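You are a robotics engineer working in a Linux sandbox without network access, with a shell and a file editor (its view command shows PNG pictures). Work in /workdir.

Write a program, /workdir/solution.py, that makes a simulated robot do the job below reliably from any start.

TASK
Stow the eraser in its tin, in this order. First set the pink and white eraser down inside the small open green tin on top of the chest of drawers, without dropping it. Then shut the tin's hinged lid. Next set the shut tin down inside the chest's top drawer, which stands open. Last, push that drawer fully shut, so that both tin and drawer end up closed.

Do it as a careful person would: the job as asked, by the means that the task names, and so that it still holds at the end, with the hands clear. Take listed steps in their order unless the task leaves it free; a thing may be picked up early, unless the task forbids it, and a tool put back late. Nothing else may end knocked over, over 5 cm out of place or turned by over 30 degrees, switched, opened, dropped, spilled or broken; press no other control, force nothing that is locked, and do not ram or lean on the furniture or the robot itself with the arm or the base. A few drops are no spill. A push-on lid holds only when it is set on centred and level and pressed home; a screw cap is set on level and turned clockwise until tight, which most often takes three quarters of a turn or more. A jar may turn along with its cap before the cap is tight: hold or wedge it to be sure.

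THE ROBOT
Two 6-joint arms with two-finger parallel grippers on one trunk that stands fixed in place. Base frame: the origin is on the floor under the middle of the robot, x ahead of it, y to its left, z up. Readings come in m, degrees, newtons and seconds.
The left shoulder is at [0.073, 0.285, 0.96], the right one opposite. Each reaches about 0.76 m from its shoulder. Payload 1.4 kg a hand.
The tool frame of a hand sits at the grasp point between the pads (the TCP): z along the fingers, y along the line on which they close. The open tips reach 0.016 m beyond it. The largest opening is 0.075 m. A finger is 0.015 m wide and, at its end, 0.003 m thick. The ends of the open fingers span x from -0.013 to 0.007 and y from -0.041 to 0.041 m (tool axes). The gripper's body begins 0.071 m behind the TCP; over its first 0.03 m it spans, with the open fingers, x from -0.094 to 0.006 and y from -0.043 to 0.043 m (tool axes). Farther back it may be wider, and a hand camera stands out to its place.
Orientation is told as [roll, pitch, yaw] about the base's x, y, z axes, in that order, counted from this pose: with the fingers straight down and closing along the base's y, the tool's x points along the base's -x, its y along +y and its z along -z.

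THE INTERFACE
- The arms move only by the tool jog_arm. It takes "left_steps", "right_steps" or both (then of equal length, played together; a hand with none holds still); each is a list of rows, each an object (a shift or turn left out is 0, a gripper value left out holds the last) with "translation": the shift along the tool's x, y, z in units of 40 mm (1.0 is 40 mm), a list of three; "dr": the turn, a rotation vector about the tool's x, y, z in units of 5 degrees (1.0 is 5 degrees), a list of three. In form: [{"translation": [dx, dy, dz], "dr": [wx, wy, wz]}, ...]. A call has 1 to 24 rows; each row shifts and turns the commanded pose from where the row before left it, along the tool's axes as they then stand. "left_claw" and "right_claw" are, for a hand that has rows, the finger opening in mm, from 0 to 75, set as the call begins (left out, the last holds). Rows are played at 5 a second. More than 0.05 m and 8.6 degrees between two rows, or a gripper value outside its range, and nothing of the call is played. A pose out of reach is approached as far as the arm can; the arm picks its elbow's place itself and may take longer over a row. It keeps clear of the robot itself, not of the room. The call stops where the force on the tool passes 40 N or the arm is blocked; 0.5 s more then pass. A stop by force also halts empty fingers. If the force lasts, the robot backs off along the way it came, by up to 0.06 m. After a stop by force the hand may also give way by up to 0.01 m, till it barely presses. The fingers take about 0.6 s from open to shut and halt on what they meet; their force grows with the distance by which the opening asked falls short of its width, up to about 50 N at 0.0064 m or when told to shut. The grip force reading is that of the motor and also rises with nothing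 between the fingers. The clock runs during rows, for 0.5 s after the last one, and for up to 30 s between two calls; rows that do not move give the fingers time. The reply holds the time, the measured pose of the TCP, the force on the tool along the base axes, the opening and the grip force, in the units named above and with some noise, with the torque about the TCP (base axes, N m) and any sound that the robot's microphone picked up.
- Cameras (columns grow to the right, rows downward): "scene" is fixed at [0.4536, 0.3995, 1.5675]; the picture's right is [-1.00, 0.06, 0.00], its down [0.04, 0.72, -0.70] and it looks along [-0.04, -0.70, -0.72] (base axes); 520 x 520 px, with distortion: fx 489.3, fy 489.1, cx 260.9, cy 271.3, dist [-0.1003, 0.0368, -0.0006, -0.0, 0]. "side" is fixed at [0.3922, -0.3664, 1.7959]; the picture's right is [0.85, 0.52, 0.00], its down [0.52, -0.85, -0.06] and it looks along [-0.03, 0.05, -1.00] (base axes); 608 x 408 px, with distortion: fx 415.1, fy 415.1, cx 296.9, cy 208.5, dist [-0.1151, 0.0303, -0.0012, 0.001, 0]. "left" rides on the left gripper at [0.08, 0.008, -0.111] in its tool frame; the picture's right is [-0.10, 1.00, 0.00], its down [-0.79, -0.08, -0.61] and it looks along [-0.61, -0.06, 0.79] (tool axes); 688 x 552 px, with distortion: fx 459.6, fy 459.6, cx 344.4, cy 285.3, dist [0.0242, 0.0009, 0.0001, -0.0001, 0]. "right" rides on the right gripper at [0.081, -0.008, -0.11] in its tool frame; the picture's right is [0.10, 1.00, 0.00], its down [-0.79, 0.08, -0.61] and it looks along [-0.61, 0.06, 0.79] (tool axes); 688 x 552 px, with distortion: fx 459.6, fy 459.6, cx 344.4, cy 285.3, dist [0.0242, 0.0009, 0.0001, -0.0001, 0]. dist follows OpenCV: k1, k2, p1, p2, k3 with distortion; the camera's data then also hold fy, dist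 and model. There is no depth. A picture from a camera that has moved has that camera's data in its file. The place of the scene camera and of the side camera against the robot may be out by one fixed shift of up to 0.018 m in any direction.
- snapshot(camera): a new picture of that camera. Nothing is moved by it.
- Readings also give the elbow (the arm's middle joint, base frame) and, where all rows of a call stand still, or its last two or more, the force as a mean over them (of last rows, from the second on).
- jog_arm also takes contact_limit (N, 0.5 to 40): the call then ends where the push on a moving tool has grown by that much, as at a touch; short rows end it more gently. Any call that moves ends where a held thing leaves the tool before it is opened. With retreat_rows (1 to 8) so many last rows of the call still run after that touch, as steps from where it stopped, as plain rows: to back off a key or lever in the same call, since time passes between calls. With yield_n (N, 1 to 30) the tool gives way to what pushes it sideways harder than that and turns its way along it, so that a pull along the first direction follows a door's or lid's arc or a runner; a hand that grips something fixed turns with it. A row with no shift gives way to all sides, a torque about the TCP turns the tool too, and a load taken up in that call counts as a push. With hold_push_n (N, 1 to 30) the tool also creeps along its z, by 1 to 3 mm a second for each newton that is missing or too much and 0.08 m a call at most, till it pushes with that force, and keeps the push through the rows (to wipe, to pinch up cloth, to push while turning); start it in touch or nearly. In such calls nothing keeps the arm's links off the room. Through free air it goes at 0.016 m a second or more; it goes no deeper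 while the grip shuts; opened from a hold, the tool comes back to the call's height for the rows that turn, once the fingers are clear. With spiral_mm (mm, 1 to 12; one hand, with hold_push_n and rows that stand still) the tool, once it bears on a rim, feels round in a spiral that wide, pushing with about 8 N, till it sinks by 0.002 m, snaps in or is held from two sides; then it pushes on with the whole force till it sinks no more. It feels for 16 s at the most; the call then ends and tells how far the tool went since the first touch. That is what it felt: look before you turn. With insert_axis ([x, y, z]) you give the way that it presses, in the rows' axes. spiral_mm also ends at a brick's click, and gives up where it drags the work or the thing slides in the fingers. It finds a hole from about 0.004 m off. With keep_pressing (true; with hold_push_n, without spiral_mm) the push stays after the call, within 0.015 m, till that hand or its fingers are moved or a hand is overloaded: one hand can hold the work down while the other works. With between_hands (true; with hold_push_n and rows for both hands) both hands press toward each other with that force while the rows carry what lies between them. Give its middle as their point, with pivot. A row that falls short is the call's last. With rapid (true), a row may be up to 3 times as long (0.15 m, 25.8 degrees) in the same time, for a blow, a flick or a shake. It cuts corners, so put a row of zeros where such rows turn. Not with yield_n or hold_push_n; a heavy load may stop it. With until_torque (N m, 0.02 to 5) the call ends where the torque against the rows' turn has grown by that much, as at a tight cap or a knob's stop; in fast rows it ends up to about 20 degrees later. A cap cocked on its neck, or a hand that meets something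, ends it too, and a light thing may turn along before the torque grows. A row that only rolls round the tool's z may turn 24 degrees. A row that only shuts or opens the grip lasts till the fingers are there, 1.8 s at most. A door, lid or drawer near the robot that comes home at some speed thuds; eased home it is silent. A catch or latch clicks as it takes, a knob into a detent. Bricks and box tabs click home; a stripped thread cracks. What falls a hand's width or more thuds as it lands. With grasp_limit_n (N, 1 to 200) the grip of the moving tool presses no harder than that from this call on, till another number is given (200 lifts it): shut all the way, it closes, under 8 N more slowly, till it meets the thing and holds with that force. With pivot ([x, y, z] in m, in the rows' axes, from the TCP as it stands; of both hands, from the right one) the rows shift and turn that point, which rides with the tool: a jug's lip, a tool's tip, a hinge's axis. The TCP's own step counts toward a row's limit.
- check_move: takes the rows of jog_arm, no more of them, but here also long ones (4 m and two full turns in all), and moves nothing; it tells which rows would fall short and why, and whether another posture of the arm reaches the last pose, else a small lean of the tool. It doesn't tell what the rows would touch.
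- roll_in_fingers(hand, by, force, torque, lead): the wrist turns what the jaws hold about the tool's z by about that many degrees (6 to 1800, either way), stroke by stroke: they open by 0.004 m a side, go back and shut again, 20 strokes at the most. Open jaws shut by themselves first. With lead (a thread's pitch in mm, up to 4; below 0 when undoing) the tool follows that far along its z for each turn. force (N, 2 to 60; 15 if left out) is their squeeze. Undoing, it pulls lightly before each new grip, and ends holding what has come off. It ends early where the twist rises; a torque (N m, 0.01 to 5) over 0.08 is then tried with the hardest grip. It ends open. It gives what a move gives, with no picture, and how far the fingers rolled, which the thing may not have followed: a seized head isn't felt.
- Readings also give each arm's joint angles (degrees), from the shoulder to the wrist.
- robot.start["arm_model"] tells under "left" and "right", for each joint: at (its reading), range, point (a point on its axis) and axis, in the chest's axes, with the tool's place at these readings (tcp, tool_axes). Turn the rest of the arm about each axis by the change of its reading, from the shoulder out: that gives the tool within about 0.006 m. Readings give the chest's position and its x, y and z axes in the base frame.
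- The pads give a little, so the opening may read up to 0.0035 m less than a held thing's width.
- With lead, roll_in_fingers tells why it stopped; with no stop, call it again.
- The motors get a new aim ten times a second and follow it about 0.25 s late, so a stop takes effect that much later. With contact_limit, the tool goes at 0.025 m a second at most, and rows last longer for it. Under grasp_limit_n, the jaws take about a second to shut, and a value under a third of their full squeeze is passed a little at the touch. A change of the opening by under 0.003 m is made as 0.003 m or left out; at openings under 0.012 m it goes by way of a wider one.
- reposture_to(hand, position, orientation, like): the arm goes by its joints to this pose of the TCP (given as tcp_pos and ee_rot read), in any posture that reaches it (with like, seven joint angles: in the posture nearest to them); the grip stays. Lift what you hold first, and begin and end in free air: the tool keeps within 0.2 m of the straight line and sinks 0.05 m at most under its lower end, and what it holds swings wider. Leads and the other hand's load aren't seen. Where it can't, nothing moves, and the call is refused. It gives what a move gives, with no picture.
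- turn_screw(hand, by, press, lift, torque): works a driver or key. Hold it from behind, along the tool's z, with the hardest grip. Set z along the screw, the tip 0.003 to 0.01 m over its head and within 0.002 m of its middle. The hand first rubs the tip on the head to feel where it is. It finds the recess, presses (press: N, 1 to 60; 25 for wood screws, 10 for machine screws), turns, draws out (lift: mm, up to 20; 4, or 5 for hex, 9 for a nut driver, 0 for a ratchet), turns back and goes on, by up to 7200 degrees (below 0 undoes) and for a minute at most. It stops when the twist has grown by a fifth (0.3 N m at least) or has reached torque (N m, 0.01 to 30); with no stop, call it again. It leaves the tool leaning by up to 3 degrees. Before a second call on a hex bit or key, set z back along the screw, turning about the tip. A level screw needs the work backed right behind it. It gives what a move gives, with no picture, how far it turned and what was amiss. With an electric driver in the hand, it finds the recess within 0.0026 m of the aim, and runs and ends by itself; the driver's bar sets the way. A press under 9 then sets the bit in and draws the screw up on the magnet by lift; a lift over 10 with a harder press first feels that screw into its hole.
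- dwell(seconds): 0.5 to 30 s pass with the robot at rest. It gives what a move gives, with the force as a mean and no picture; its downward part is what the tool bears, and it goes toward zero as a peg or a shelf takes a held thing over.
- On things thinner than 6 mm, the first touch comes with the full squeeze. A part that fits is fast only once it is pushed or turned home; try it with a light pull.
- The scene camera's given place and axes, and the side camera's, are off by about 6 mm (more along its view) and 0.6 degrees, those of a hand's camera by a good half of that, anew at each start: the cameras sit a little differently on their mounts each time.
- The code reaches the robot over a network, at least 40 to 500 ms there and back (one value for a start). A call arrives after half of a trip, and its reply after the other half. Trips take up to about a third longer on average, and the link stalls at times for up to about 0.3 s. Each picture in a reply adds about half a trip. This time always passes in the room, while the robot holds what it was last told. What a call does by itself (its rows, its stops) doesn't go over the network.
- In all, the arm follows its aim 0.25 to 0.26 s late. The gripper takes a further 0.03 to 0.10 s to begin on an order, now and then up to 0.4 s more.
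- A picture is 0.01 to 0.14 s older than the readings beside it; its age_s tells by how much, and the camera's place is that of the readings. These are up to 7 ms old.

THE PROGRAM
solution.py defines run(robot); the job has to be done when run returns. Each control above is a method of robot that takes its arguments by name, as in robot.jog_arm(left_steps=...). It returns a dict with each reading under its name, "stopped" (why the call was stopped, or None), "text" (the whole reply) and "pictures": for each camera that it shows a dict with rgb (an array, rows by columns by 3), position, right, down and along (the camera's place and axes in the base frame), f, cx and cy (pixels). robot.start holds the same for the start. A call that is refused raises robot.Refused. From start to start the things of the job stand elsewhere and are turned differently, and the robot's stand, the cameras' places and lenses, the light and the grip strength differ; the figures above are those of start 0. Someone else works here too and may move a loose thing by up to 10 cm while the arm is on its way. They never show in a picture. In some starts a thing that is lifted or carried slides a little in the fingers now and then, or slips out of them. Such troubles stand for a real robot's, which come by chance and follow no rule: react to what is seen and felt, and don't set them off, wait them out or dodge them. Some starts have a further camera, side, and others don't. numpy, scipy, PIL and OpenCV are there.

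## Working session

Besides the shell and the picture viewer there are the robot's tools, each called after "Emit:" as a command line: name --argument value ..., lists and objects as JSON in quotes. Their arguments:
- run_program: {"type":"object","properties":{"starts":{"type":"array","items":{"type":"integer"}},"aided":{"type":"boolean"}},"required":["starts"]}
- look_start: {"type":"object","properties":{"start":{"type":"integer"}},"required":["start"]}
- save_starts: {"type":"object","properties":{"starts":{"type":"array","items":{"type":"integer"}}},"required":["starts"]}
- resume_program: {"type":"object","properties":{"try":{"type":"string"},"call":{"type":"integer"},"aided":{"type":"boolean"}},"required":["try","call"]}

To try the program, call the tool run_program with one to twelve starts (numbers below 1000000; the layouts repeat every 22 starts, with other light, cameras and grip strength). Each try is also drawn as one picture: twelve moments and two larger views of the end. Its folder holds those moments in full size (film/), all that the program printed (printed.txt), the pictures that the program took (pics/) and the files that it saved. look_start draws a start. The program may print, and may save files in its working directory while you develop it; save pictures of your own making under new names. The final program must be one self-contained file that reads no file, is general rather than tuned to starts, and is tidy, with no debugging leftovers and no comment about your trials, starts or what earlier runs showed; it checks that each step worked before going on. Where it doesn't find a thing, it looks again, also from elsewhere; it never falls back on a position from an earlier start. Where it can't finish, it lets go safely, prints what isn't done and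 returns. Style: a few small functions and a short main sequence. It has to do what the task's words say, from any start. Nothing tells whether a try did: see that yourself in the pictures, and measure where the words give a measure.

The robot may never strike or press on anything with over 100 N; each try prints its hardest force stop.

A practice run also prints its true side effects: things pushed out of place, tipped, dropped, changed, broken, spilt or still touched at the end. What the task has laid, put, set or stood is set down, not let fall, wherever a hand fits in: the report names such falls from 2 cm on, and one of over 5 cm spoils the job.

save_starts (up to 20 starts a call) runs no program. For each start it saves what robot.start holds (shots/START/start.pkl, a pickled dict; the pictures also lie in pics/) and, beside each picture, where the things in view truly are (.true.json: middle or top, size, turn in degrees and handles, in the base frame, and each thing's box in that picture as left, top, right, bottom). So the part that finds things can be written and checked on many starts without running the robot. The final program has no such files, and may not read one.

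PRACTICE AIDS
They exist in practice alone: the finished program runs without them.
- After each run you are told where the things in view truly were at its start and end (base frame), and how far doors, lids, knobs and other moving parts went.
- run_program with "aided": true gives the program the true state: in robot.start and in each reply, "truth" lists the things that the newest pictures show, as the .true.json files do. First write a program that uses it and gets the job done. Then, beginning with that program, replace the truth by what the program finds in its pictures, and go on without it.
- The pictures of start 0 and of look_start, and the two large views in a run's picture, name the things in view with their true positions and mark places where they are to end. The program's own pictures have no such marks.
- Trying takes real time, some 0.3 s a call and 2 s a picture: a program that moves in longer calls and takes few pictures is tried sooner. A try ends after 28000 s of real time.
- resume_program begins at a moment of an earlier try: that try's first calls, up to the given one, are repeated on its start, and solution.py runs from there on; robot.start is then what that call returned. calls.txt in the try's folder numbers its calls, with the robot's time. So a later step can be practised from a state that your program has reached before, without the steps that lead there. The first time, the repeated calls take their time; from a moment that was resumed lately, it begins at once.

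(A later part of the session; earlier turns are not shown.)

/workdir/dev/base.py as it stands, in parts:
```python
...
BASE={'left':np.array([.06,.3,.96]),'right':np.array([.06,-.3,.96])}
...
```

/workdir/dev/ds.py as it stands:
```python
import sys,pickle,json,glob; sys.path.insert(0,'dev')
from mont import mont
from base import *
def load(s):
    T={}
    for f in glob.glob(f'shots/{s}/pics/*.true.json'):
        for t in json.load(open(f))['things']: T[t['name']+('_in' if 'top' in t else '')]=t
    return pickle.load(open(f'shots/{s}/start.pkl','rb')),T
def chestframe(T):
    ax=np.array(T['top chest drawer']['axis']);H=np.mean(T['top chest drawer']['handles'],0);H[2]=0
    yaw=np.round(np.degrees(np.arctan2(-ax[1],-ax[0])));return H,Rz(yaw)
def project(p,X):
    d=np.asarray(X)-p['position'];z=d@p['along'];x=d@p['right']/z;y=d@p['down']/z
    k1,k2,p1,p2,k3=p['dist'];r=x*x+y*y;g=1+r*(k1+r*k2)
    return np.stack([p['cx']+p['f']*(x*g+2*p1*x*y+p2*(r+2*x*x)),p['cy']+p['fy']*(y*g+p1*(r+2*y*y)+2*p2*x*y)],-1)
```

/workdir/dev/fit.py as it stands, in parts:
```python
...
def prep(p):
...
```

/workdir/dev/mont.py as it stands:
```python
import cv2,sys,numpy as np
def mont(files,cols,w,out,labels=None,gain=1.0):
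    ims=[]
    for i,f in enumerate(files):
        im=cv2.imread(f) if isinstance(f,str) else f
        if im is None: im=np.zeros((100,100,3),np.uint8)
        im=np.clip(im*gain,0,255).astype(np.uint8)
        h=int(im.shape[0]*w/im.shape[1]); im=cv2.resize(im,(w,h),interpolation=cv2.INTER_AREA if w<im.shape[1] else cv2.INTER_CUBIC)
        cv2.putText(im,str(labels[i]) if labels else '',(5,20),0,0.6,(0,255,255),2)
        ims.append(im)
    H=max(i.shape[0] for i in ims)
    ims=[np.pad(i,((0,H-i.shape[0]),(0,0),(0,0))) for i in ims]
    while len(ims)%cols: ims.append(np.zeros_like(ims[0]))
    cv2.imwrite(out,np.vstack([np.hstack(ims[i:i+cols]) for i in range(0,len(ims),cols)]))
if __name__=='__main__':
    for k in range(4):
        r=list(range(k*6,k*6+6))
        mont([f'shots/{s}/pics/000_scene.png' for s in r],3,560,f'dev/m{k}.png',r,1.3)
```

```bash
cd /workdir; cat dev/fit.py; cat dev/fing3.py; cat dev/gt2.py
```

```text
from ds import *
from scipy.optimize import least_squares
def rbox(lo,hi,r,rb,rt,n=5):
    lo=np.array(lo);hi=np.array(hi);out=[]
    a=np.linspace(0,np.pi/2,n)
    lev=[(lo[2]+rb*(1-np.cos(t)),rb*(1-np.sin(t))) for t in np.linspace(0,np.pi/2,4)]+[(hi[2]-rt*(1-np.cos(t)),rt*(1-np.sin(t))) for t in np.linspace(0,np.pi/2,4)]
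    for z,ins in lev:
        for sx in(0,1):
            for sy in(0,1):
                cx=(hi[0]-r) if sx else lo[0]+r;cy=(hi[1]-r) if sy else lo[1]+r
                out.append(np.c_[cx+(2*sx-1)*(r-ins)*np.cos(a),cy+(2*sy-1)*(r-ins)*np.sin(a),np.full(n,z)])
    return np.vstack(out)
SH=dict(r=.007,rb=.004,g=.001,t=.007,lr=.003,ll=.0375,lw=.025,lc=.004,bl=.0375,bw=.025,px0=-.008,px1=.0275,pw=.012,ph=.012,
        uf=.18,zl=.78,vr=-.4,vl=.4,ub=.63,p0=.02,p1=.04,pz=.77,pv=.39,w1=.054,wz=.745,wv=.3435,bh=.026)
def tin_parts(S,ang=105):
    body=rbox([-S['bl'],-S['bw'],0],[S['bl'],S['bw'],S['bh']],S['r'],S['rb'],.0005)
    lid=rbox([-S['ll'],-.025-S['lw'],S['g']],[S['ll'],-.025+S['lw'],S['g']+S['t']],S['lc'],S['lr'],S['lr'])@Rx(-ang).T+[0,.025,.026]
    return [body,lid]
def box(lo,hi): return np.array([[x,y,z] for x in(lo[0],hi[0]) for y in(lo[1],hi[1]) for z in(lo[2],hi[2])])
def er_parts(S): return [box([S['px0'],-S['pw'],0],[S['px1'],S['pw'],S['ph']])]
def pose(x,y,yaw,z=.8): return Rz(yaw),np.array([x,y,z])
def moved(p,d):
    R=rv(d[3:]);q=dict(p);q['position']=p['position']+d[:3]
    for k in('right','down','along'):q[k]=R@p[k]
    return q
def chroma(rgb):
    f=rgb.astype(np.float32)+4;return np.log(f[...,0]/f[...,1]),np.log(f[...,2]/f[...,1])
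def soft(x,a,b): return np.clip((x-a)/(b-a),0,1)
def prep(p):
    p=dict(p);im=cv2.GaussianBlur(p['rgb'].astype(np.float32),(0,0),.8);p['im']=im
    a,b=chroma(cv2.GaussianBlur(im,(0,0),1.));lum=im.mean(-1)
    m=(lum>np.percentile(lum,55))&(np.abs(a-.05)<.16)&(b>-.5)
    h=cv2.GaussianBlur(np.histogram2d(a[m],b[m],60,[[-.3,.3],[-.6,0]])[0],(0,0),1.5);i,j=np.unravel_index(h.argmax(),h.shape)
    a0,b0=-.3+(i+.5)*.01,-.6+(j+.5)*.01;p['wb']=(a0,b0);a=a-a0;b=b-b0
    p['green']=soft(-a-.6*b,.2,.5)*soft(-a,.05,.15)*soft(b-a,.05,-.1);p['pink']=soft(a,.06,.18)*soft(b,-.15,-.05);p['grey']=soft(b-.5*a,.04,.14)
    p['a']=a;p['b']=b
    return p
FM=np.zeros((552,688),np.uint8)
cv2.fillPoly(FM,[np.array([[0,385],[150,270],[215,195],[240,200],[235,300],[210,440],[330,445],[345,470],[345,500],[445,505],[445,290],[455,215],[480,215],[530,290],[688,425],[688,552],[0,552]]),np.array([[295,0],[395,0],[395,10],[295,10]])],1)
FM=cv2.dilate(FM,np.ones((19,19),np.uint8))
def sil_samples(p,parts,step=4):
    uvs=[project(p,P).astype(np.float32) for P in parts];hulls=[cv2.convexHull(u,returnPoints=False)[:,0] for u in uvs]
    out=[];off=0
    for k,(u,h) in enumerate(zip(uvs,hulls)):
        d=np.roll(u[h],-1,0)-u[h];ln=np.linalg.norm(d,axis=1);cum=np.r_[0,np.cumsum(ln)];s=np.arange(step/2,cum[-1],step)
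        e=np.searchsorted(cum,s)-1;t=(s-cum[e])/ln[e];xy=u[h][e]+t[:,None]*d[e];n=np.c_[d[e,1],-d[e,0]]/ln[e,None]
        n*=np.sign(((xy-u.mean(0))*n).sum(1))[:,None]
        ok=np.ones(len(s),bool)
        for k2 in range(len(parts)):
            if k2!=k: ok&=np.array([cv2.pointPolygonTest(uvs[k2][hulls[k2]],tuple(map(float,x)),True)<-5 for x in xy])
        out.append((off+h[e][ok],off+np.roll(h,-1)[e][ok],t[ok],n[ok]));off+=len(u)
    return [np.concatenate(x) for x in zip(*out)]
def search(p,xy,n,rng,cls=None,sign=1,hand=True):
    k=np.arange(-rng-3,rng+4);g=(xy[:,None]+k[None,:,None]*n[:,None]).astype(np.float32);tg=np.c_[-n[:,1],n[:,0]].astype(np.float32)[:,None]
    get=lambda im:sum(cv2.remap(im,g[...,0]+o*tg[...,0],g[...,1]+o*tg[...,1],1,borderMode=cv2.BORDER_REPLICATE) for o in(-1.5,0,1.5))/3
    P=get(p['im']);G=np.linalg.norm(P[:,4:-2]-P[:,2:-4],axis=-1);sc=G.copy()
    if cls is not None:
        C=get(p[cls].astype(np.float32));sc=sc*soft(sign*(C[:,:-6]-C[:,6:]),.1,.6)
    sc[:,1:-1]*=(G[:,1:-1]>=G[:,:-2])&(G[:,1:-1]>=G[:,2:]);sc[:,[0,-1]]=0
    j=np.clip((np.sqrt(sc)*np.exp(-.5*(k[3:-3]/(1.2*rng))**2)).argmax(1),1,2*rng-1);i=np.arange(len(j))
    a,b,c=G[i,j-1],G[i,j],G[i,j+1];off=j-rng+np.clip(.5*(a-c)/np.minimum(a-2*b+c,-1e-6),-.5,.5);t=xy+off[:,None]*n
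    H,W=p['im'].shape[:2];ok=(sc[i,j]>6)&(t[:,0]>4)&(t[:,0]<W-5)&(t[:,1]>4)&(t[:,1]<H-5)&(xy[:,0]>0)&(xy[:,0]<W-1)&(xy[:,1]>0)&(xy[:,1]<H-1)
    if hand: ok&=FM[np.clip(t[:,1].astype(int),0,H-1),np.clip(t[:,0].astype(int),0,W-1)]==0
    return t,ok
def chest_lines(S):
    return np.array([[S['uf'],S['vr'],.8],[S['uf'],S['vl'],.8],[S['uf'],S['vr'],S['zl']],[S['uf'],S['vl'],S['zl']],
      [S['uf'],S['vr'],.8],[S['ub'],S['vr'],.8],
      [S['p0'],-S['pv'],S['pz']],[S['p0'],S['pv'],S['pz']],[S['p1'],-S['pv'],S['pz']],[S['p1'],S['pv'],S['pz']]])
def blob(p,cls,uv,minarea=150):
    n,lab,st,cen=cv2.connectedComponentsWithStats(cv2.morphologyEx((p[cls]>.5).astype(np.uint8),cv2.MORPH_CLOSE,np.ones((9,9),np.uint8)))
    c=[i for i in range(1,n) if st[i,4]>minarea]
    if not c:return None
    return cen[min(c,key=lambda i:np.linalg.norm(cen[i]-uv))]
class View:
    def __init__(s,p,C): s.p=prep(p);s.d=np.zeros(6);s.C=C
    def geo(s,S,O):
        f=lambda P,T:P@T[0].T+T[1]
        return dict(tin=[f(P,pose(*O[:3])) for P in tin_parts(S)],er=[f(P,pose(*O[3:6])) for P in er_parts(S)],ch=[f(chest_lines(S),(s.C[1],s.C[0]))])
    def match(s,G,rng,use):
        p=moved(s.p,s.d);s.m=[]
        for name,cls in(('tin','green'),('er','pink')):
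            V=np.vstack(G[name])
            if name not in use or np.min((V-p['position'])@p['along'])<.05:continue
            i,j,t,n=sil_samples(p,G[name]);X=V[i]+t[:,None]*(V[j]-V[i])
            if len(X)>1500 or len(X)==0:continue
            tg,ok=search(p,project(p,X),n,rng,cls);s.m.append((name,i[ok],j[ok],t[ok],n[ok],tg[ok]))
        if 'ch' in use:
            V=G['ch'][0];cu=(p['position']-s.C[0])@s.C[1]
            for e,cls,sg in((0 if cu[0]>.18 else 1,'grey',1),(2,None,1),(4,None,1),(3,None,1)):
                t=np.linspace(.02,.98,100);X=V[2*e]+t[:,None]*(V[2*e+1]-V[2*e]);ok=(X-p['position'])@p['along']>.08
                ok&=(X-p['position'])@p['along']>.6*np.linalg.norm(X-p['position'],axis=1)
                if e==2 and cu[1]<-.4:continue
                t=t[ok];X=X[ok]
                if len(t)==0:continue
                xy=project(p,X);d=project(p,X+1e-3*(V[2*e+1]-V[2*e]))-xy;n=np.c_[d[:,1],-d[:,0]]/np.linalg.norm(d,axis=1)[:,None]
                n*=np.sign(((project(p,X+1e-3*s.C[1][:,0])-xy)*n).sum(1)+1e-12)[:,None]
                tg,ok=search(p,xy,n,rng,cls,sg);I=np.full(ok.sum(),2*e);s.m.append(('ch',I,I+1,t[ok],n[ok],tg[ok]))
    def res(s,G,d=None,p=None):
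        p=p or moved(s.p,s.d if d is None else d);out=[np.zeros(0)]
        for name,i,j,t,n,tg in s.m:
            V=np.vstack(G[name]);out.append(((project(p,V[i]+t[:,None]*(V[j]-V[i]))-tg)*n).sum(1))
        return np.concatenate(out)
    def solve(s,G,sc):
        f=lambda d:np.r_[s.res(G,d),d[:3]/.01,d[3:]/.05]
        s.d=least_squares(f,s.d,loss='cauchy',f_scale=sc,x_scale=[.001]*3+[.005]*3,max_nfev=15).x
    def draw(s,G):
        im=np.clip(s.p['rgb'][...,::-1]*1.3,0,255).astype(np.uint8).copy();p=moved(s.p,s.d)
        for name,i,j,t,n,tg in s.m:
            V=np.vstack(G[name]);xy=project(p,V[i]+t[:,None]*(V[j]-V[i]))
            for a,b in zip(xy,tg):cv2.line(im,tuple(np.int32(a*16)),tuple(np.int32(b*16)),(0,0,255),1,cv2.LINE_AA,4);cv2.circle(im,tuple(np.int32(a*16)),16,(255,255,0),-1,cv2.LINE_AA,4)
        return im
def aim(v,G):
    p=v.p;V=np.vstack(G['tin']);m=np.zeros(FM.shape,np.uint8)
    best=None;g=(p['green']*(1-FM)).astype(np.float32)
    for P in G['tin']:cv2.fillConvexPoly(m,cv2.convexHull(np.int32(project(p,P))+100) if 0 else cv2.convexHull(np.int32(project(p,P))),1)
    if m.sum()<500:return
    c=cv2.matchTemplate(np.pad((2*g-1)*(1-FM),70).astype(np.float32),m.astype(np.float32),cv2.TM_CCORR);dy,dx=np.unravel_index(c.argmax(),c.shape)
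    v.d[3:]=-(dx-70)/460*p['down']*.9+(dy-70)/460*p['right']*.9
def twists(h,q):
    R=Rz(q[0]);P=[BASE[h]];A=[np.array([0,0,1.])];p=BASE[h]+R@[.02,0,0]
    for k,off in((1,[0,0,L1]),(2,[-.06,0,.245]),(3,[0,0,.074])):
        P.append(p);A.append(R[:,1]);R=R@Ry(q[k]);p=p+R@off
    P+=[p,p];A.append(R[:,0]);R=R@Rx(q[4]);A.append(R[:,2]);return np.array(P),np.array(A)
def gtorque(h,q):
    P,A=twists(h,q);tcp,R=fk(h,q)
    ms=[(1,1.4,(P[1]+P[2])/2),(2,1.0,(P[2]+P[3])/2),(3,.45,P[4]),(5,.75,P[4]+R[:,2]*.055)]
    return np.array([sum(np.cross(c-P[j],[0,0,-9.81*m])@A[j] for k,m,c in ms if k>=j) for j in range(6)])
def model_d(v,dq,mount):
    q=canon('right',v.r['right_joint angles']);P,A=twists('right',q);c=v.p['position'];R=np.eye(3);x=c.copy()
    M=np.c_[v.p['right'],v.p['down'],v.p['along']];x=x+M@mount[:3];R=rv(M@mount[3:])
    for j in range(5,-1,-1):
        Q=rv(A[j]*dq[j]);x=Q@(x-P[j])+P[j];R=Q@R
    return np.r_[x-c,logR(R)]
from fit import *
def finger(v,h,s):
    xf0,zt,t0,xb0,xf1,t1,xb1,gap=v;z1=-.008
    return np.array([[x,s*(h+g+y),z] for z,xs,t,g in((zt,(xf0,xb0),t0,0),(z1,(xf1,xb1),t1,gap)) for x in xs for y in(0,t-g)])
V=[]
for s in range(40):
    d,T=load(s)
    for h in('left','right'):
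        p=d['pictures'][h];R=rot(d[h+'_ee_rot']);q=dict(p);q['position']=R.T@(p['position']-d[h+'_tcp_pos'])
        for k in('right','down','along'):q[k]=R.T@p[k]
        im=cv2.GaussianBlur(p['rgb'].astype(np.float32),(0,0),.8);q['im']=im[:330].copy();q['dark']=-np.log(im.mean(-1)+5)[:330].copy();del q['rgb']
        V.append(dict(p=q,d=np.zeros(6),h=d[h+'_gripper_width']/2))
v=np.array([.0065,.016,.002,-.012,.0065,.0075,-.034,0.])
def samples(p,v,h):
    out=[]
    for s in(-1,1):
        P=finger(v,h,s);i,j,t,n=sil_samples(p,[P],2.5);X=P[i]+t[:,None]*(P[j]-P[i]);ok=(X[:,2]>-.006);out.append((s,i[ok],j[ok],t[ok],n[ok]))
    return out
def pts(v,h,m): return np.vstack([(lambda P:P[i]+t[:,None]*(P[j]-P[i]))(finger(v,h,s)) for s,i,j,t,n in m])
for it,rng in enumerate((22,14,8,5,4,4)):
    A=np.zeros((8,8));b=np.zeros(8);rs=[]
    for w in V:
        p=moved(w['p'],w['d']);m=samples(p,v,w['h']);n=np.vstack([x[4] for x in m]);tg,ok=search(p,project(p,pts(v,w['h'],m)),n,rng,'dark',1,False)
        f=lambda z:((project(moved(w['p'],z[8:]),pts(z[:8],w['h'],m))-tg)*n).sum(1)[ok]
        z=np.r_[v,w['d']];r=f(z);J=np.array([f(z+1e-5*e)-r for e in np.eye(14)]).T/1e-5;W=1/(1+(r/(rng/4))**2)
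        Pi=np.r_[[0]*8,[1/.0025**2]*3,[1/.005**2]*3];H=J.T@(J*W[:,None])+np.diag(Pi);g=J.T@(W*r)+Pi*z;w['H']=H;w['g']=g;rs.append(np.median(np.abs(r)))
        K=H[:8,8:]@np.linalg.inv(H[8:,8:]);A+=H[:8,:8]-K@H[8:,:8];b+=g[:8]-K@g[8:]
    v0=np.array([.0065,.016,.002,-.012,.0065,.0075,-.034,0.]);Pv=1/np.array([.001,.0003,.001,.001,.001,.002,.003,.001])**2
    dv=-np.linalg.solve(A+np.diag(Pv),b+Pv*(v-v0))*(it>1);v=v+dv
    for w in V:w['d']=w['d']-np.linalg.solve(w['H'][8:,8:],w['g'][8:]+w['H'][8:,:8]@dv)
    print(it,np.median(rs).round(2),np.max(rs).round(2),(v*1e3).round(2))
D=np.array([w['d'] for w in V]);print(D.mean(0)*1e3,D.std(0)*1e3)
o=[]
for w in V[:6]:
    im=np.clip(w['p']['im'][...,::-1]*1.8,0,255).astype(np.uint8);im=cv2.resize(im,None,fx=3,fy=3);p=moved(w['p'],w['d'])
    for a in project(p,pts(v,w['h'],samples(p,v,w['h']))):cv2.circle(im,tuple(np.int32((a*3+1)*16)),16,(0,0,255),-1,cv2.LINE_AA,4)
    o.append(np.hstack([im[570:990,500:800],im[570:990,1280:1580]]))
mont(o,3,600,'dev/m1.png')
from fit import *
import scipy.sparse as sp, scipy.sparse.linalg as sl
D=pickle.load(open('dev/gt.pkl','rb'))
keys=['r','rb','g','t','lr','ll','lw','lc','bl','bw','px0','px1','pw','ph','uf','zl','vr','p0','p1','pz']
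S=dict(SH);st={s:dict(O=D[s][0].astype(float),O0=D[s][0].astype(float),k=np.zeros(12)) for s in D};comp=np.zeros(6)
views=[(s,v) for s in D for v in D[s][1]];ns=len(keys);N=ns+6+18*len(D)+6*len(views);sidx={s:ns+6+18*i for i,s in enumerate(D)}
for s,v in views:v.tau=gtorque('right',canon('right',v.r['right_joint angles']))
SV=np.r_[[.002]*3,[np.radians(.6)]*3]
for it,rng in enumerate([6,6,10,8,6,5,4,4,4]):
    Hm=np.zeros((N,N));g=np.zeros(N);allr=[]
    def add(idx,J,r):
        Hm[np.ix_(idx,idx)]+=J.T@J;g[idx]+=J.T@r
    GG={}
    for s in D:
        v=D[s][1][0];O=st[s]['O'];GG[s]=[v.geo(S,O)]+[v.geo({**S,k:S[k]+1e-5},O) for k in keys]+[v.geo(S,O+1e-5*e) for e in np.eye(6)]
        add(np.arange(6)+sidx[s],np.diag(1/np.array([.0003,.0003,.3]*2)),(O-st[s]['O0'])/np.array([.0003,.0003,.3]*2))
        w=1/np.r_[[.08]*6,[.003]*3,[.007]*3];add(np.arange(6,18)+sidx[s],np.diag(w),st[s]['k']*w)
    add(np.arange(ns),np.eye(ns)/.005,np.array([S[k]-SH[k] for k in keys])/.005);add(ns+np.arange(6),np.eye(6)/.03,comp/.03)
    for n,(s,v) in enumerate(views):
        G=GG[s];k=st[s]['k'];f=lambda k,c:model_d(v,k[:6]+c*v.tau,k[6:]);m=f(k,comp)
        if it==2:v.d=m.copy()
        v.match(G[0],rng,['tin','er','ch']);p=moved(v.p,v.d);r=v.res(G[0],p=p);vi=ns+6+18*len(D)+6*n+np.arange(6)
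        J=np.array([v.res(x,p=p)-r for x in G[1:]]+[v.res(G[0],v.d+1e-5*e)-r for e in np.eye(6)]).T/1e-5
        w=1/np.sqrt(1+(r/(.7 if it>4 else 1.5))**2)/1.2;add(np.r_[np.arange(ns),sidx[s]+np.arange(6),vi],J*w[:,None],r*w);allr.append(r)
        Jm=np.array([f(k,comp+1e-5*e)-m for e in np.eye(6)]+[f(k+1e-5*e,comp)-m for e in np.eye(12)]).T/1e-5
        e=(v.d-m)/SV;w=1/np.sqrt(1+(e@e)/12);add(np.r_[ns+np.arange(6),sidx[s]+6+np.arange(12),vi],w*np.c_[-Jm,np.eye(6)]/SV[:,None],w*e);v.mod=m
    x=-np.linalg.solve(Hm,g)
    for i,k in enumerate(keys):S[k]+=x[i]
    comp+=x[ns:ns+6]
    for s in D:st[s]['O']+=x[sidx[s]:sidx[s]+6];st[s]['k']+=x[sidx[s]+6:sidx[s]+18]
    for n,(s,v) in enumerate(views):v.d=v.d+x[ns+6+18*len(D)+6*n:][:6]
    print(it,np.median(np.abs(np.concatenate(allr))).round(3),end='; ')
print({k:round(float(S[k])*1e3,1) for k in keys});print('comp deg/Nm',np.degrees(comp),views[0][1].tau)
for s in D:
    k=st[s]['k'];print(s,'dq',np.degrees(k[:6]).round(2),'mount',(k[6:9]*1e3).round(1),np.degrees(k[9:]).round(2))
    e=np.array([v.d-v.mod for v in D[s][1]]);print('  resid',(e[:,:3].std(0)*1e3).round(1),np.degrees(e[:,3:].std(0)).round(2))
for s in (0,7):
  for v in D[s][1]:
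    tcp=np.array(v.r['right_tcp_pos']);dt=rv(v.d[3:])@(tcp-v.p['position'])+v.p['position']+v.d[:3]-tcp;e=v.d-v.mod
    print(s,(dt*1e3).round(0),np.degrees(v.d[3:]).round(1),'res',(e[:3]*1e3).round(1),np.degrees(e[3:]).round(1),[len(m[1]) for m in v.m])
pickle.dump((D,S,st,comp),open('dev/gt2.pkl','wb'))
```

View /workdir/start0/pics/000_scene.png

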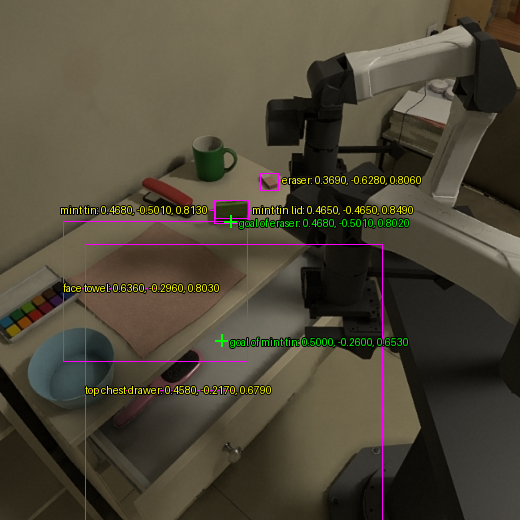

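View /workdir/start0/pics/000_side.png

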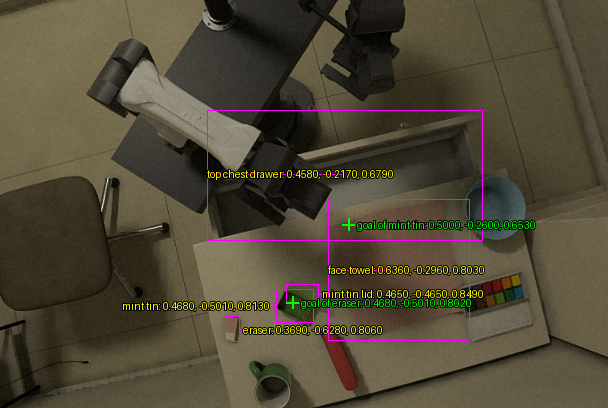

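```bash
cd /workdir; export OMP_NUM_THREADS=1 OPENBLAS_NUM_THREADS=1; cat > dev/lay.py <<'E'
from ds import *
for s in range(22):
    d,T=load(s);H,R=chestframe(T)
    f=lambda p:(np.array(p)-H)@R
    names=list(T)
    tin=[t for n,t in T.items() if 'tin' in n]
    if s==0: 
        for n,t in T.items():print(n,t)
    er=[t for n,t in T.items() if 'eraser' in n][0];ti=[t for n,t in T.items() if 'tin' in n and 'middle' in t][0]
    print(s,'yaw',round(np.degrees(np.arctan2(R[1,0],R[0,0]))),'H',H[:2].round(2),'rb',f(BASE['right'])[:2].round(2),'lb',f(BASE['left'])[:2].round(2),'tin',f(ti['middle'])[:2].round(3),ti.get('turn'),'er',f(er['middle'])[:2].round(3),er.get('turn'), 'dR %.2f %.2f dL %.2f %.2f'%tuple(np.linalg.norm(np.array(o['middle'])[:2]-BASE[h][:2]) for h in('right','left') for o in(ti,er)))
E
python dev/lay.py
```

```text
eraser {'name': 'eraser', 'centre': [0.369, -0.628, 0.806], 'size': [0.055, 0.024, 0.012], 'yaw': 113.0, 'tilt': 0, 'foot_top_z': [0.8, 0.812]}
mint tin_in {'name': 'mint tin', 'top': [0.468, -0.501, 0.802], 'size': [0.064, 0.039], 'yaw': 14.0}
mint tin lid {'name': 'mint tin lid', 'centre': [0.465, -0.465, 0.849], 'handles': [[0.465, -0.458, 0.873]], 'moves': 'turns', 'axis': [-1.0, -0.07, 0.0], 'pivot': [0.466, -0.476, 0.826], 'now': 105.0, 'shut_open': [0.0, 105.0]}
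mint tin {'name': 'mint tin', 'centre': [0.468, -0.501, 0.813], 'size': [0.075, 0.05, 0.026], 'yaw': 4.0, 'tilt': 0, 'foot_top_z': [0.8, 0.826]}
top chest drawer inside_in {'name': 'top chest drawer inside', 'top': [0.5, -0.26, 0.653], 'size': [0.687, 0.354], 'yaw': -135.0}
top chest drawer {'name': 'top chest drawer', 'centre': [0.458, -0.217, 0.679], 'handles': [[0.479, 0.046, 0.698], [0.194, -0.238, 0.698]], 'moves': 'slides', 'axis': [-0.71, 0.71, 0.0], 'now': 0.17, 'shut_open': [0.0, 0.343], 'box': [-19, -4, 488, 448]}
face towel {'name': 'face towel', 'centre': [0.636, -0.296, 0.803], 'corners': [[0.44, -0.3, 0.803], [0.646, -0.491, 0.803], [0.841, -0.292, 0.803], [0.64, -0.1, 0.806]], 'top_z': 0.81, 'own_corners': [[0.841, -0.292, 0.803], [0.64, -0.1, 0.806], [0.44, -0.3, 0.803], [0.646, -0.491, 0.803]], 'lies_open': 1.0, 'box': [-17, 352, 316, 519]}Traceback (most recent call last):
  File "/workdir/dev/lay.py", line 9, in <module>
    er=[t for n,t in T.items() if 'eraser' in n][0];ti=[t for n,t in T.items() if 'tin' in n and 'middle' in t][0]
                                                       ~~~~~~~~~~~~~~~~~~~~~~~~~~~~~~~~~~~~~~~~~~~~~~~~~~~~~~~~^^^
IndexError: list index out of range
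```

```bash
cd /workdir; export OMP_NUM_THREADS=1 OPENBLAS_NUM_THREADS=1; cat > dev/lay.py <<'E'
from ds import *
for s in range(22):
    d,T=load(s);H,R=chestframe(T)
    f=lambda p:(np.array(p)-H)@R
    er=T['eraser'];ti=T['mint tin'];cy=round(np.degrees(np.arctan2(R[1,0],R[0,0])))
    print(s,'yaw',cy,'H',H[:2].round(2),'rb',f(BASE['right'])[:2].round(2),'lb',f(BASE['left'])[:2].round(2),'tin',f(ti['centre'])[:2].round(3),ti['yaw']-cy,'er',f(er['centre'])[:2].round(3),er['yaw']-cy, 'dR %.2f %.2f dL %.2f %.2f'%tuple(np.linalg.norm(np.array(o['centre'])[:2]-BASE[h][:2]) for h in('right','left') for o in(ti,er)),'d %.3f'%np.linalg.norm(np.array(er['centre'])[:2]-ti['centre'][:2]), T['top chest drawer']['now'])
E
python dev/lay.py
```

```text
0 yaw -45 H [ 0.34 -0.1 ] rb [-0.05 -0.34] lb [-0.48  0.08] tin [ 0.379 -0.193] 49.0 er [ 0.399 -0.353] 158.0 dR 0.45 0.45 dL 0.90 0.98 d 0.161 0.17
1 yaw 0 H [ 0.31 -0.03] rb [-0.25 -0.27] lb [-0.25  0.33] tin [ 0.227 -0.21 ] 166.0 er [ 0.316 -0.315] -56.0 dR 0.48 0.56 dL 0.72 0.86 d 0.138 0.17
2 yaw -45 H [ 0.34 -0.17] rb [-0.1  -0.29] lb [-0.53  0.13] tin [ 0.336 -0.205] 26.0 er [ 0.403 -0.359] 216.0 dR 0.45 0.51 dL 0.93 1.05 d 0.168 0.17
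3 yaw -45 H [ 0.41 -0.03] rb [-0.05 -0.44] lb [-0.48 -0.02] tin [ 0.259 -0.2  ] 186.0 er [ 0.32  -0.323] 125.0 dR 0.39 0.39 dL 0.76 0.85 d 0.137 0.17
4 yaw -45 H [ 0.41 -0.1 ] rb [-0.1  -0.39] lb [-0.53  0.03] tin [ 0.356 -0.115] 5.0 er [ 0.31 -0.23] 61.0 dR 0.53 0.44 dL 0.89 0.88 d 0.124 0.17
5 yaw -45 H [ 0.27 -0.17] rb [-0.05 -0.24] lb [-0.48  0.18] tin [ 0.213 -0.26 ] 115.0 er [ 0.363 -0.354] -37.0 dR 0.27 0.43 dL 0.82 1.00 d 0.177 0.17
6 yaw -45 H [ 0.41 -0.17] rb [-0.15 -0.34] lb [-0.58  0.08] tin [ 0.318 -0.199] 174.0 er [ 0.302 -0.377] 29.0 dR 0.49 0.45 dL 0.94 0.99 d 0.178 0.17
7 yaw 0 H [ 0.31 -0.03] rb [-0.25 -0.27] lb [-0.25  0.33] tin [ 0.211 -0.202] -3.0 er [ 0.315 -0.298] -126.0 dR 0.46 0.56 dL 0.70 0.84 d 0.142 0.17
8 yaw 0 H [ 0.31 -0.03] rb [-0.25 -0.27] lb [-0.25  0.33] tin [ 0.227 -0.113] 163.0 er [ 0.233 -0.227] 49.0 dR 0.50 0.48 dL 0.65 0.73 d 0.114 0.17
9 yaw -45 H [ 0.34 -0.1 ] rb [-0.05 -0.34] lb [-0.48  0.08] tin [ 0.249 -0.143] -71.0 er [ 0.34  -0.373] -55.0 dR 0.36 0.39 dL 0.76 0.93 d 0.247 0.17
10 yaw 0 H [ 0.31 -0.03] rb [-0.25 -0.27] lb [-0.25  0.33] tin [ 0.242 -0.171] 10.0 er [ 0.219 -0.349] 107.0 dR 0.50 0.47 dL 0.70 0.82 d 0.179 0.17
11 yaw -45 H [ 0.34 -0.17] rb [-0.1  -0.29] lb [-0.53  0.13] tin [ 0.334 -0.121] 209.0 er [ 0.286 -0.366] -102.0 dR 0.47 0.39 dL 0.90 0.95 d 0.249 0.17
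12 yaw -45 H [ 0.41 -0.17] rb [-0.15 -0.34] lb [-0.58  0.08] tin [ 0.294 -0.141] -33.0 er [ 0.388 -0.19 ] 113.0 dR 0.49 0.56 dL 0.90 1.00 d 0.106 0.17
13 yaw -45 H [ 0.34 -0.24] rb [-0.15 -0.24] lb [-0.58  0.18] tin [ 0.344 -0.187] 130.0 er [ 0.248 -0.24 ] 88.0 dR 0.50 0.40 dL 0.99 0.93 d 0.110 0.17
14 yaw 45 H [0.38 0.05] rb [-0.48 -0.02] lb [-0.05  0.4 ] tin [ 0.37  -0.151] 23.0 er [ 0.334 -0.323] -56.0 dR 0.86 0.86 dL 0.69 0.82 d 0.176 0.17
15 yaw 0 H [ 0.31 -0.03] rb [-0.25 -0.27] lb [-0.25  0.33] tin [ 0.213 -0.154] 163.0 er [ 0.216 -0.349] 88.0 dR 0.47 0.47 dL 0.67 0.82 d 0.195 0.17
16 yaw -45 H [ 0.34 -0.1 ] rb [-0.05 -0.34] lb [-0.48  0.08] tin [ 0.318 -0.156] 109.0 er [ 0.407 -0.263] 10.0 dR 0.41 0.46 dL 0.83 0.95 d 0.140 0.17
17 yaw 0 H [ 0.31 -0.03] rb [-0.25 -0.27] lb [-0.25  0.33] tin [ 0.239 -0.126] 10.0 er [ 0.228 -0.363] 107.0 dR 0.51 0.48 dL 0.67 0.84 d 0.237 0.17
18 yaw -45 H [ 0.34 -0.17] rb [-0.1  -0.29] lb [-0.53  0.13] tin [ 0.251 -0.19 ] -63.0 er [ 0.212 -0.297] 120.0 dR 0.37 0.31 dL 0.84 0.85 d 0.115 0.17
19 yaw -45 H [ 0.34 -0.1 ] rb [-0.05 -0.34] lb [-0.48  0.08] tin [ 0.266 -0.183] -68.0 er [ 0.413 -0.29 ] 65.0 dR 0.35 0.47 dL 0.79 0.96 d 0.181 0.17
20 yaw -45 H [ 0.41 -0.24] rb [-0.2  -0.29] lb [-0.63  0.13] tin [ 0.29  -0.178] 94.0 er [ 0.249 -0.336] -51.0 dR 0.50 0.45 dL 0.97 0.99 d 0.163 0.17
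21 yaw 45 H [ 0.45 -0.02] rb [-0.48  0.08] lb [-0.05  0.5 ] tin [ 0.239 -0.188] 9.0 er [ 0.306 -0.255] 10.0 dR 0.76 0.85 dL 0.75 0.84 d 0.095 0.17
```

```bash
cd /workdir; export OMP_NUM_THREADS=1 OPENBLAS_NUM_THREADS=1; python - <<'E'
import sys; sys.path.insert(0,'dev')
from ds import *
r=list(range(0,22))
mont([f'shots/{s}/pics/000_scene.png' for s in r[:12]],4,480,'dev/m0.png',r[:12],1.4)
mont([f'shots/{s}/pics/000_scene.png' for s in r[12:]],4,480,'dev/m1.png',r[12:],1.4)
E
```

```text
(no output)
```

View /workdir/dev/m0.png

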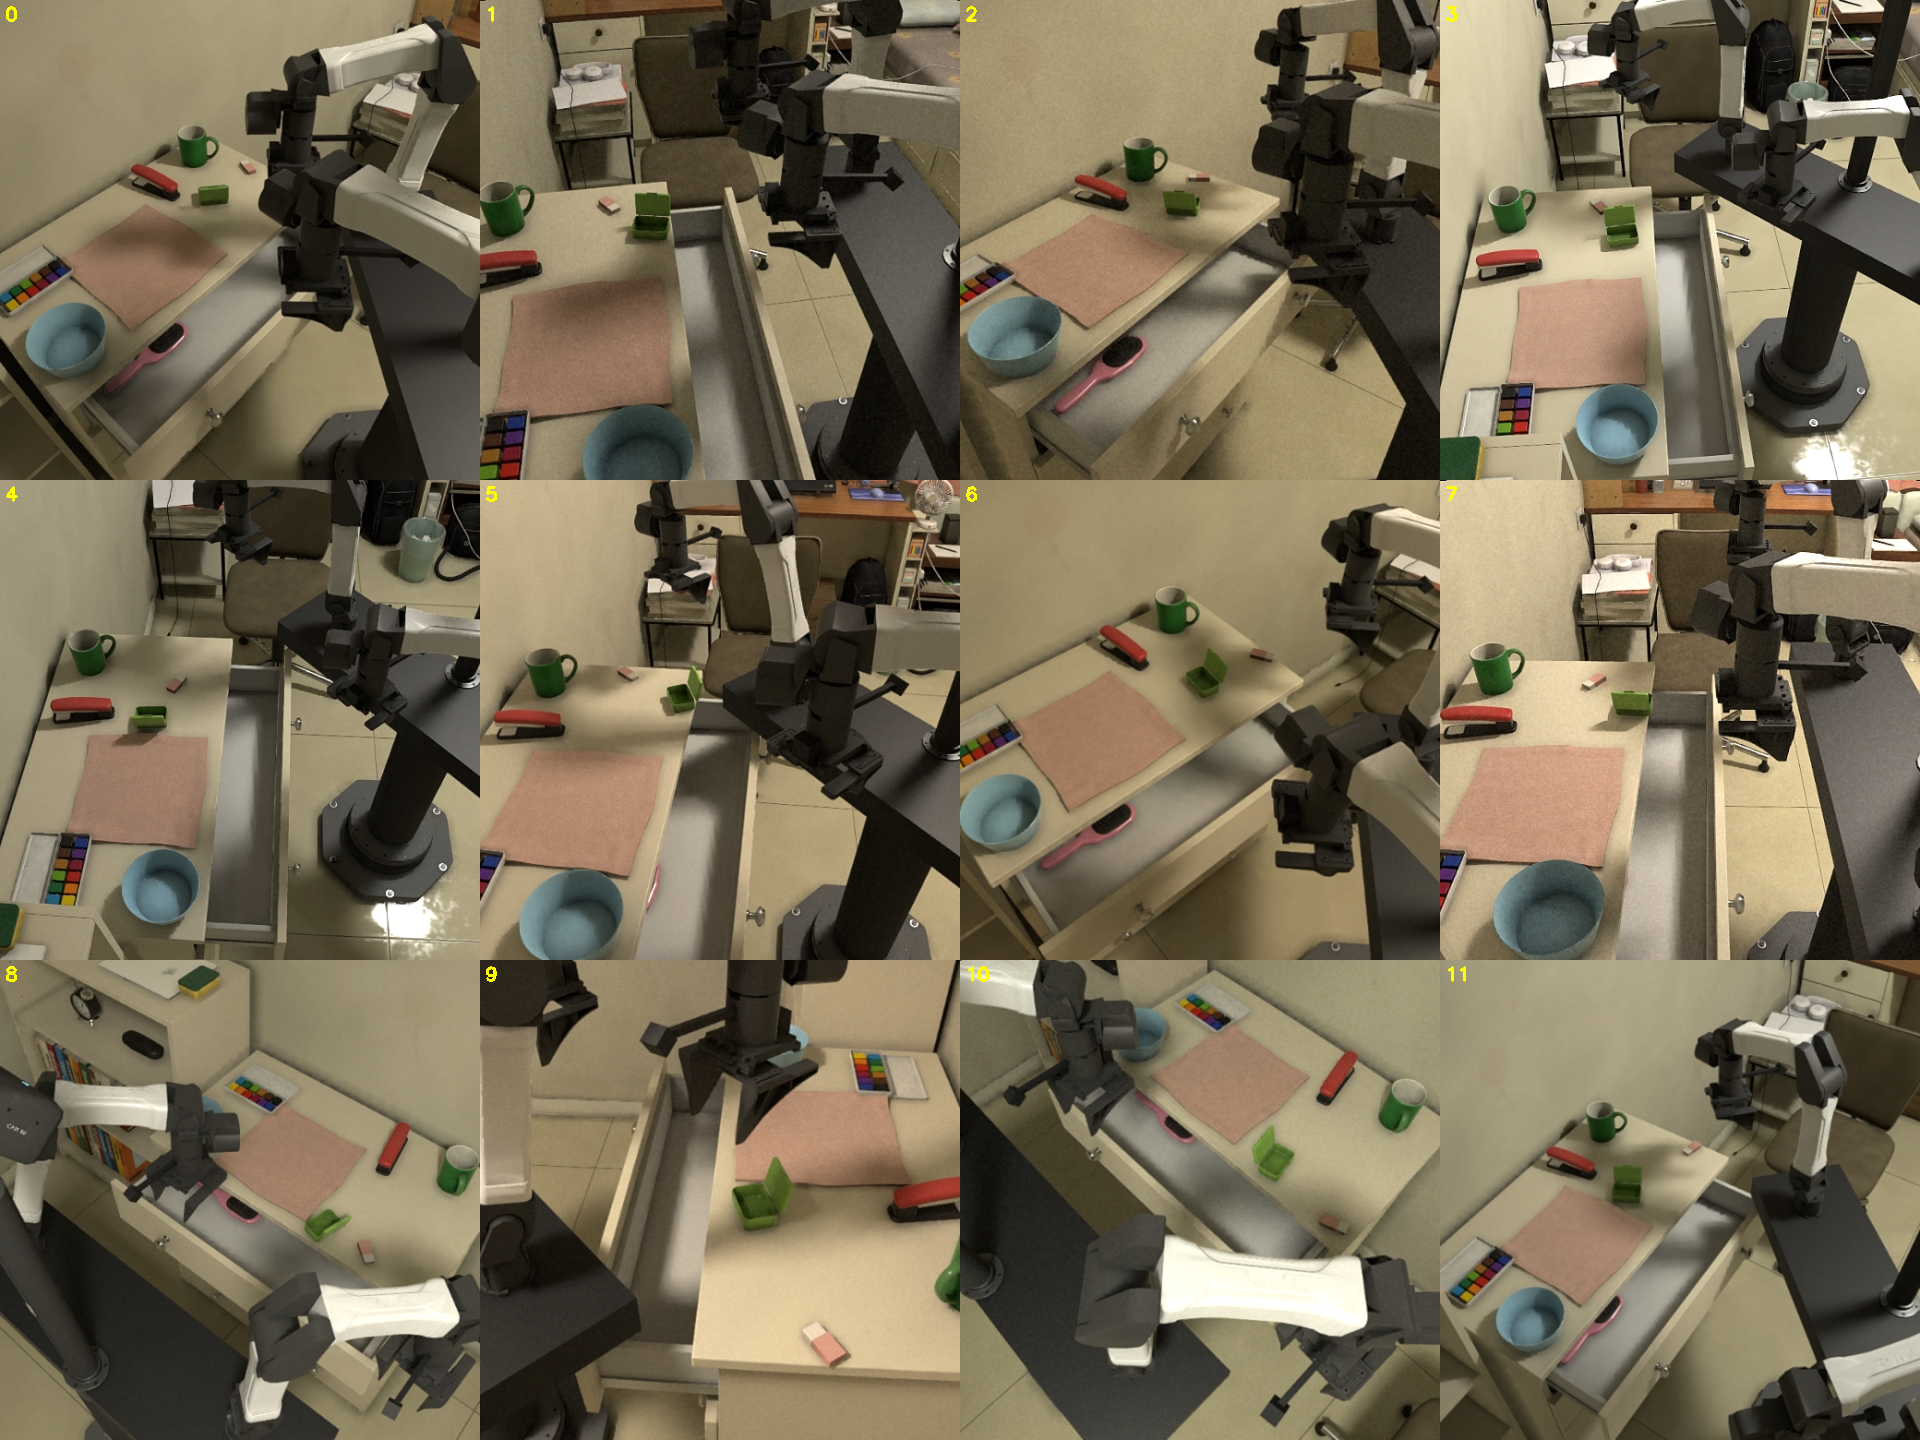

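View /workdir/dev/m1.png

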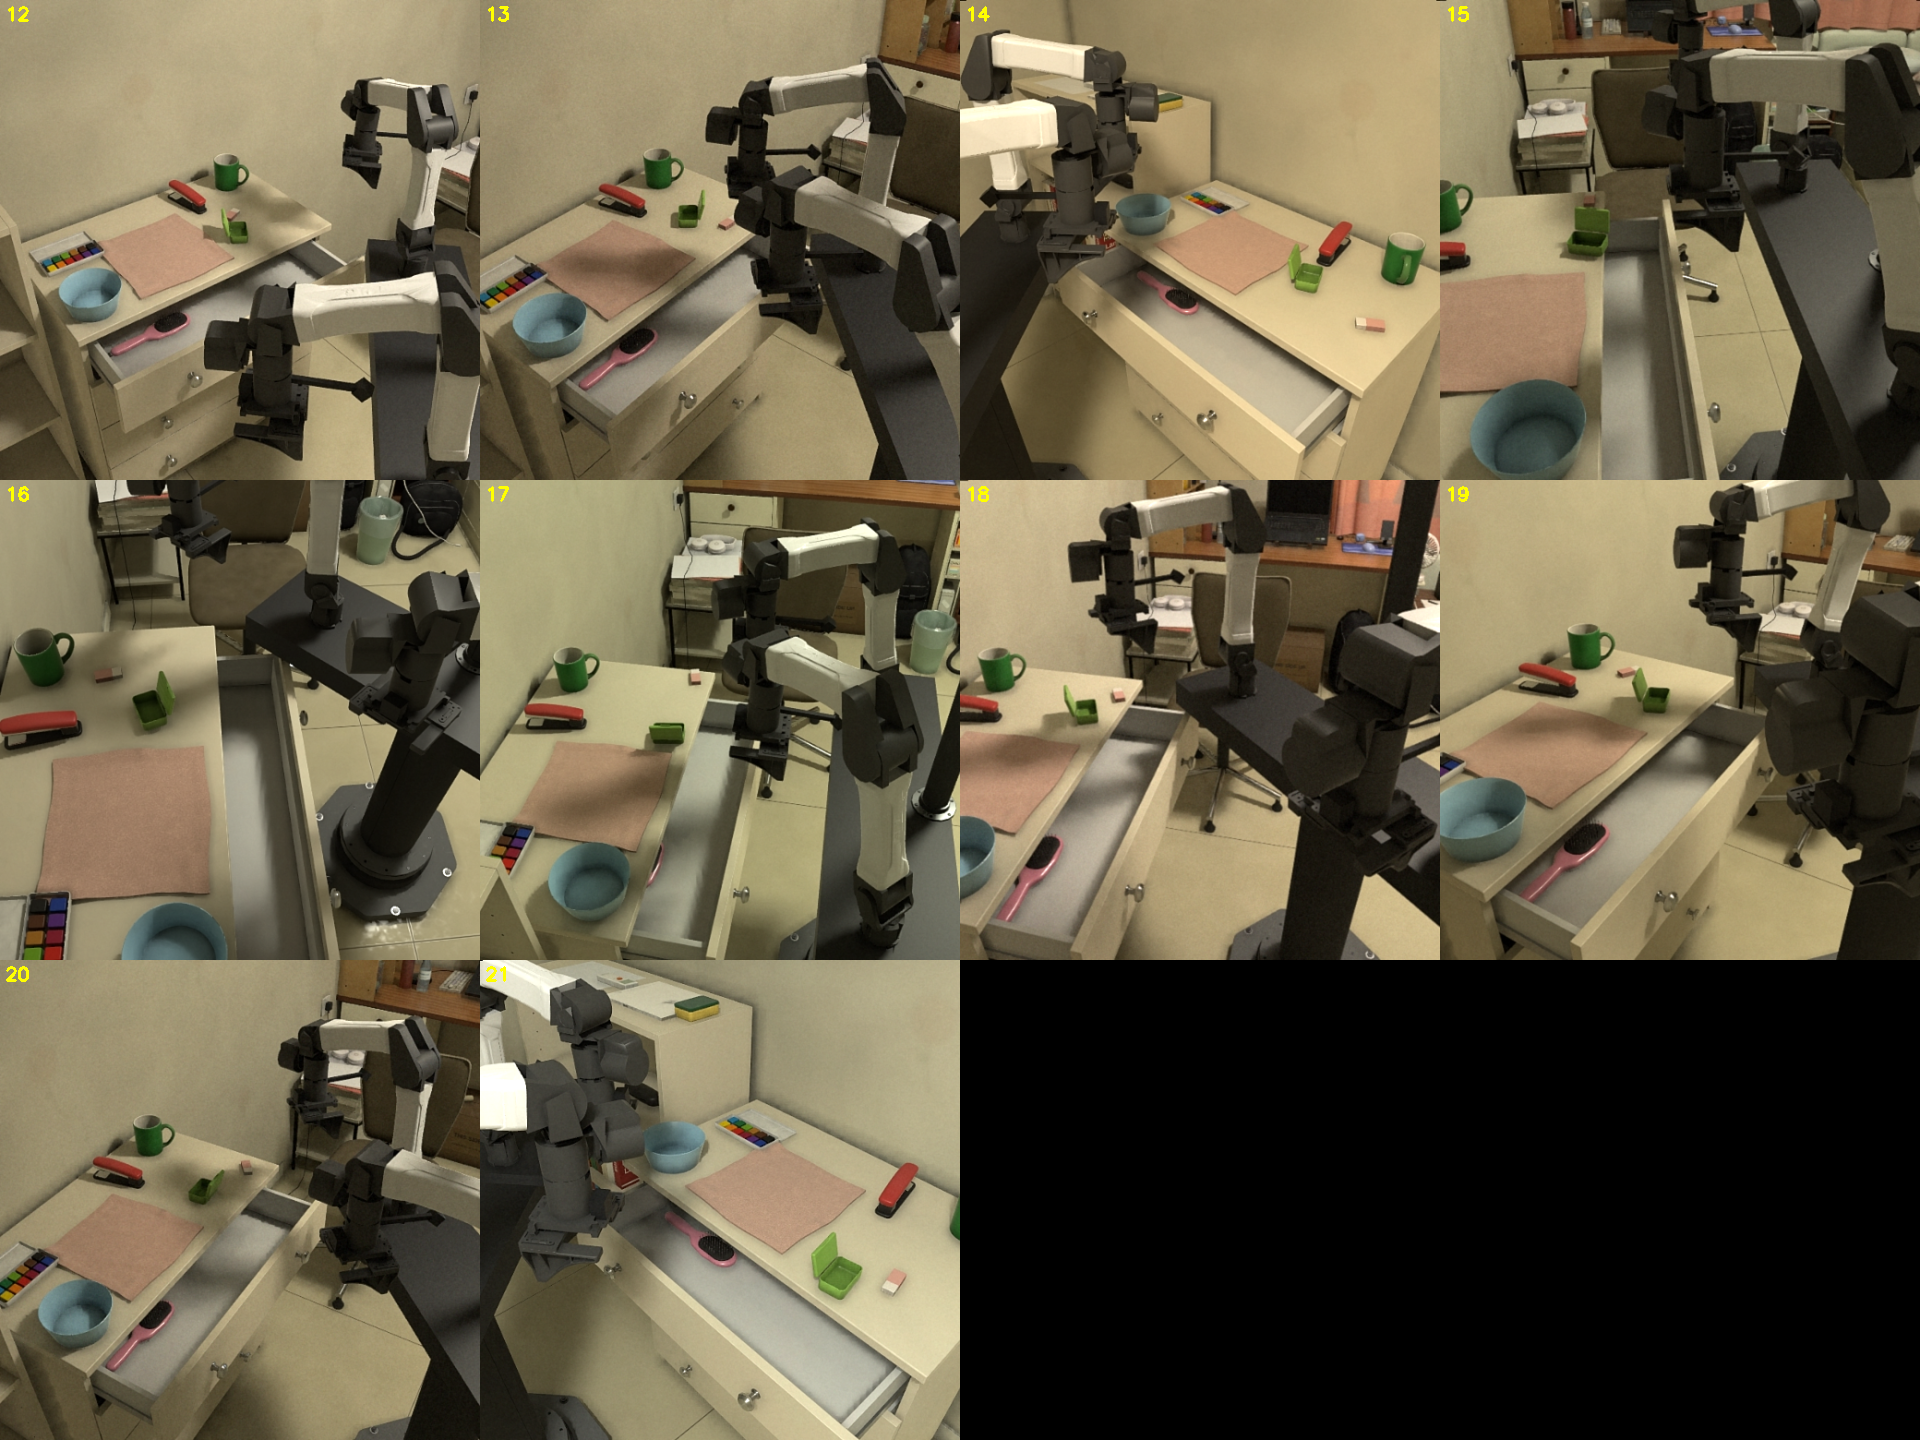

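```bash
cd /workdir; export OMP_NUM_THREADS=1 OPENBLAS_NUM_THREADS=1; python - <<'E'
import sys; sys.path.insert(0,'dev')
from fit import *
o=[]
for s,ids in((0,(1,8,15)),(7,(2,9,16)),(9,(3,10,17)),(3,(5,12,18))):
    L=pickle.load(open(f'runs/006_start{s}/log.pkl','rb'))
    for i in ids:
        p=L[i][3]['pictures']['right'];o.append(p['rgb'][...,::-1])
mont(o,4,480,'dev/m0.png',None,1.3)
o2=[]
for im in o:
    p=prep(dict(rgb=im[...,::-1]));g=np.clip(128+p['b']*600,0,255);o2.append(np.dstack([g]*3))
mont(o2,4,480,'dev/m1.png')
E
```

```text
(no output)
```

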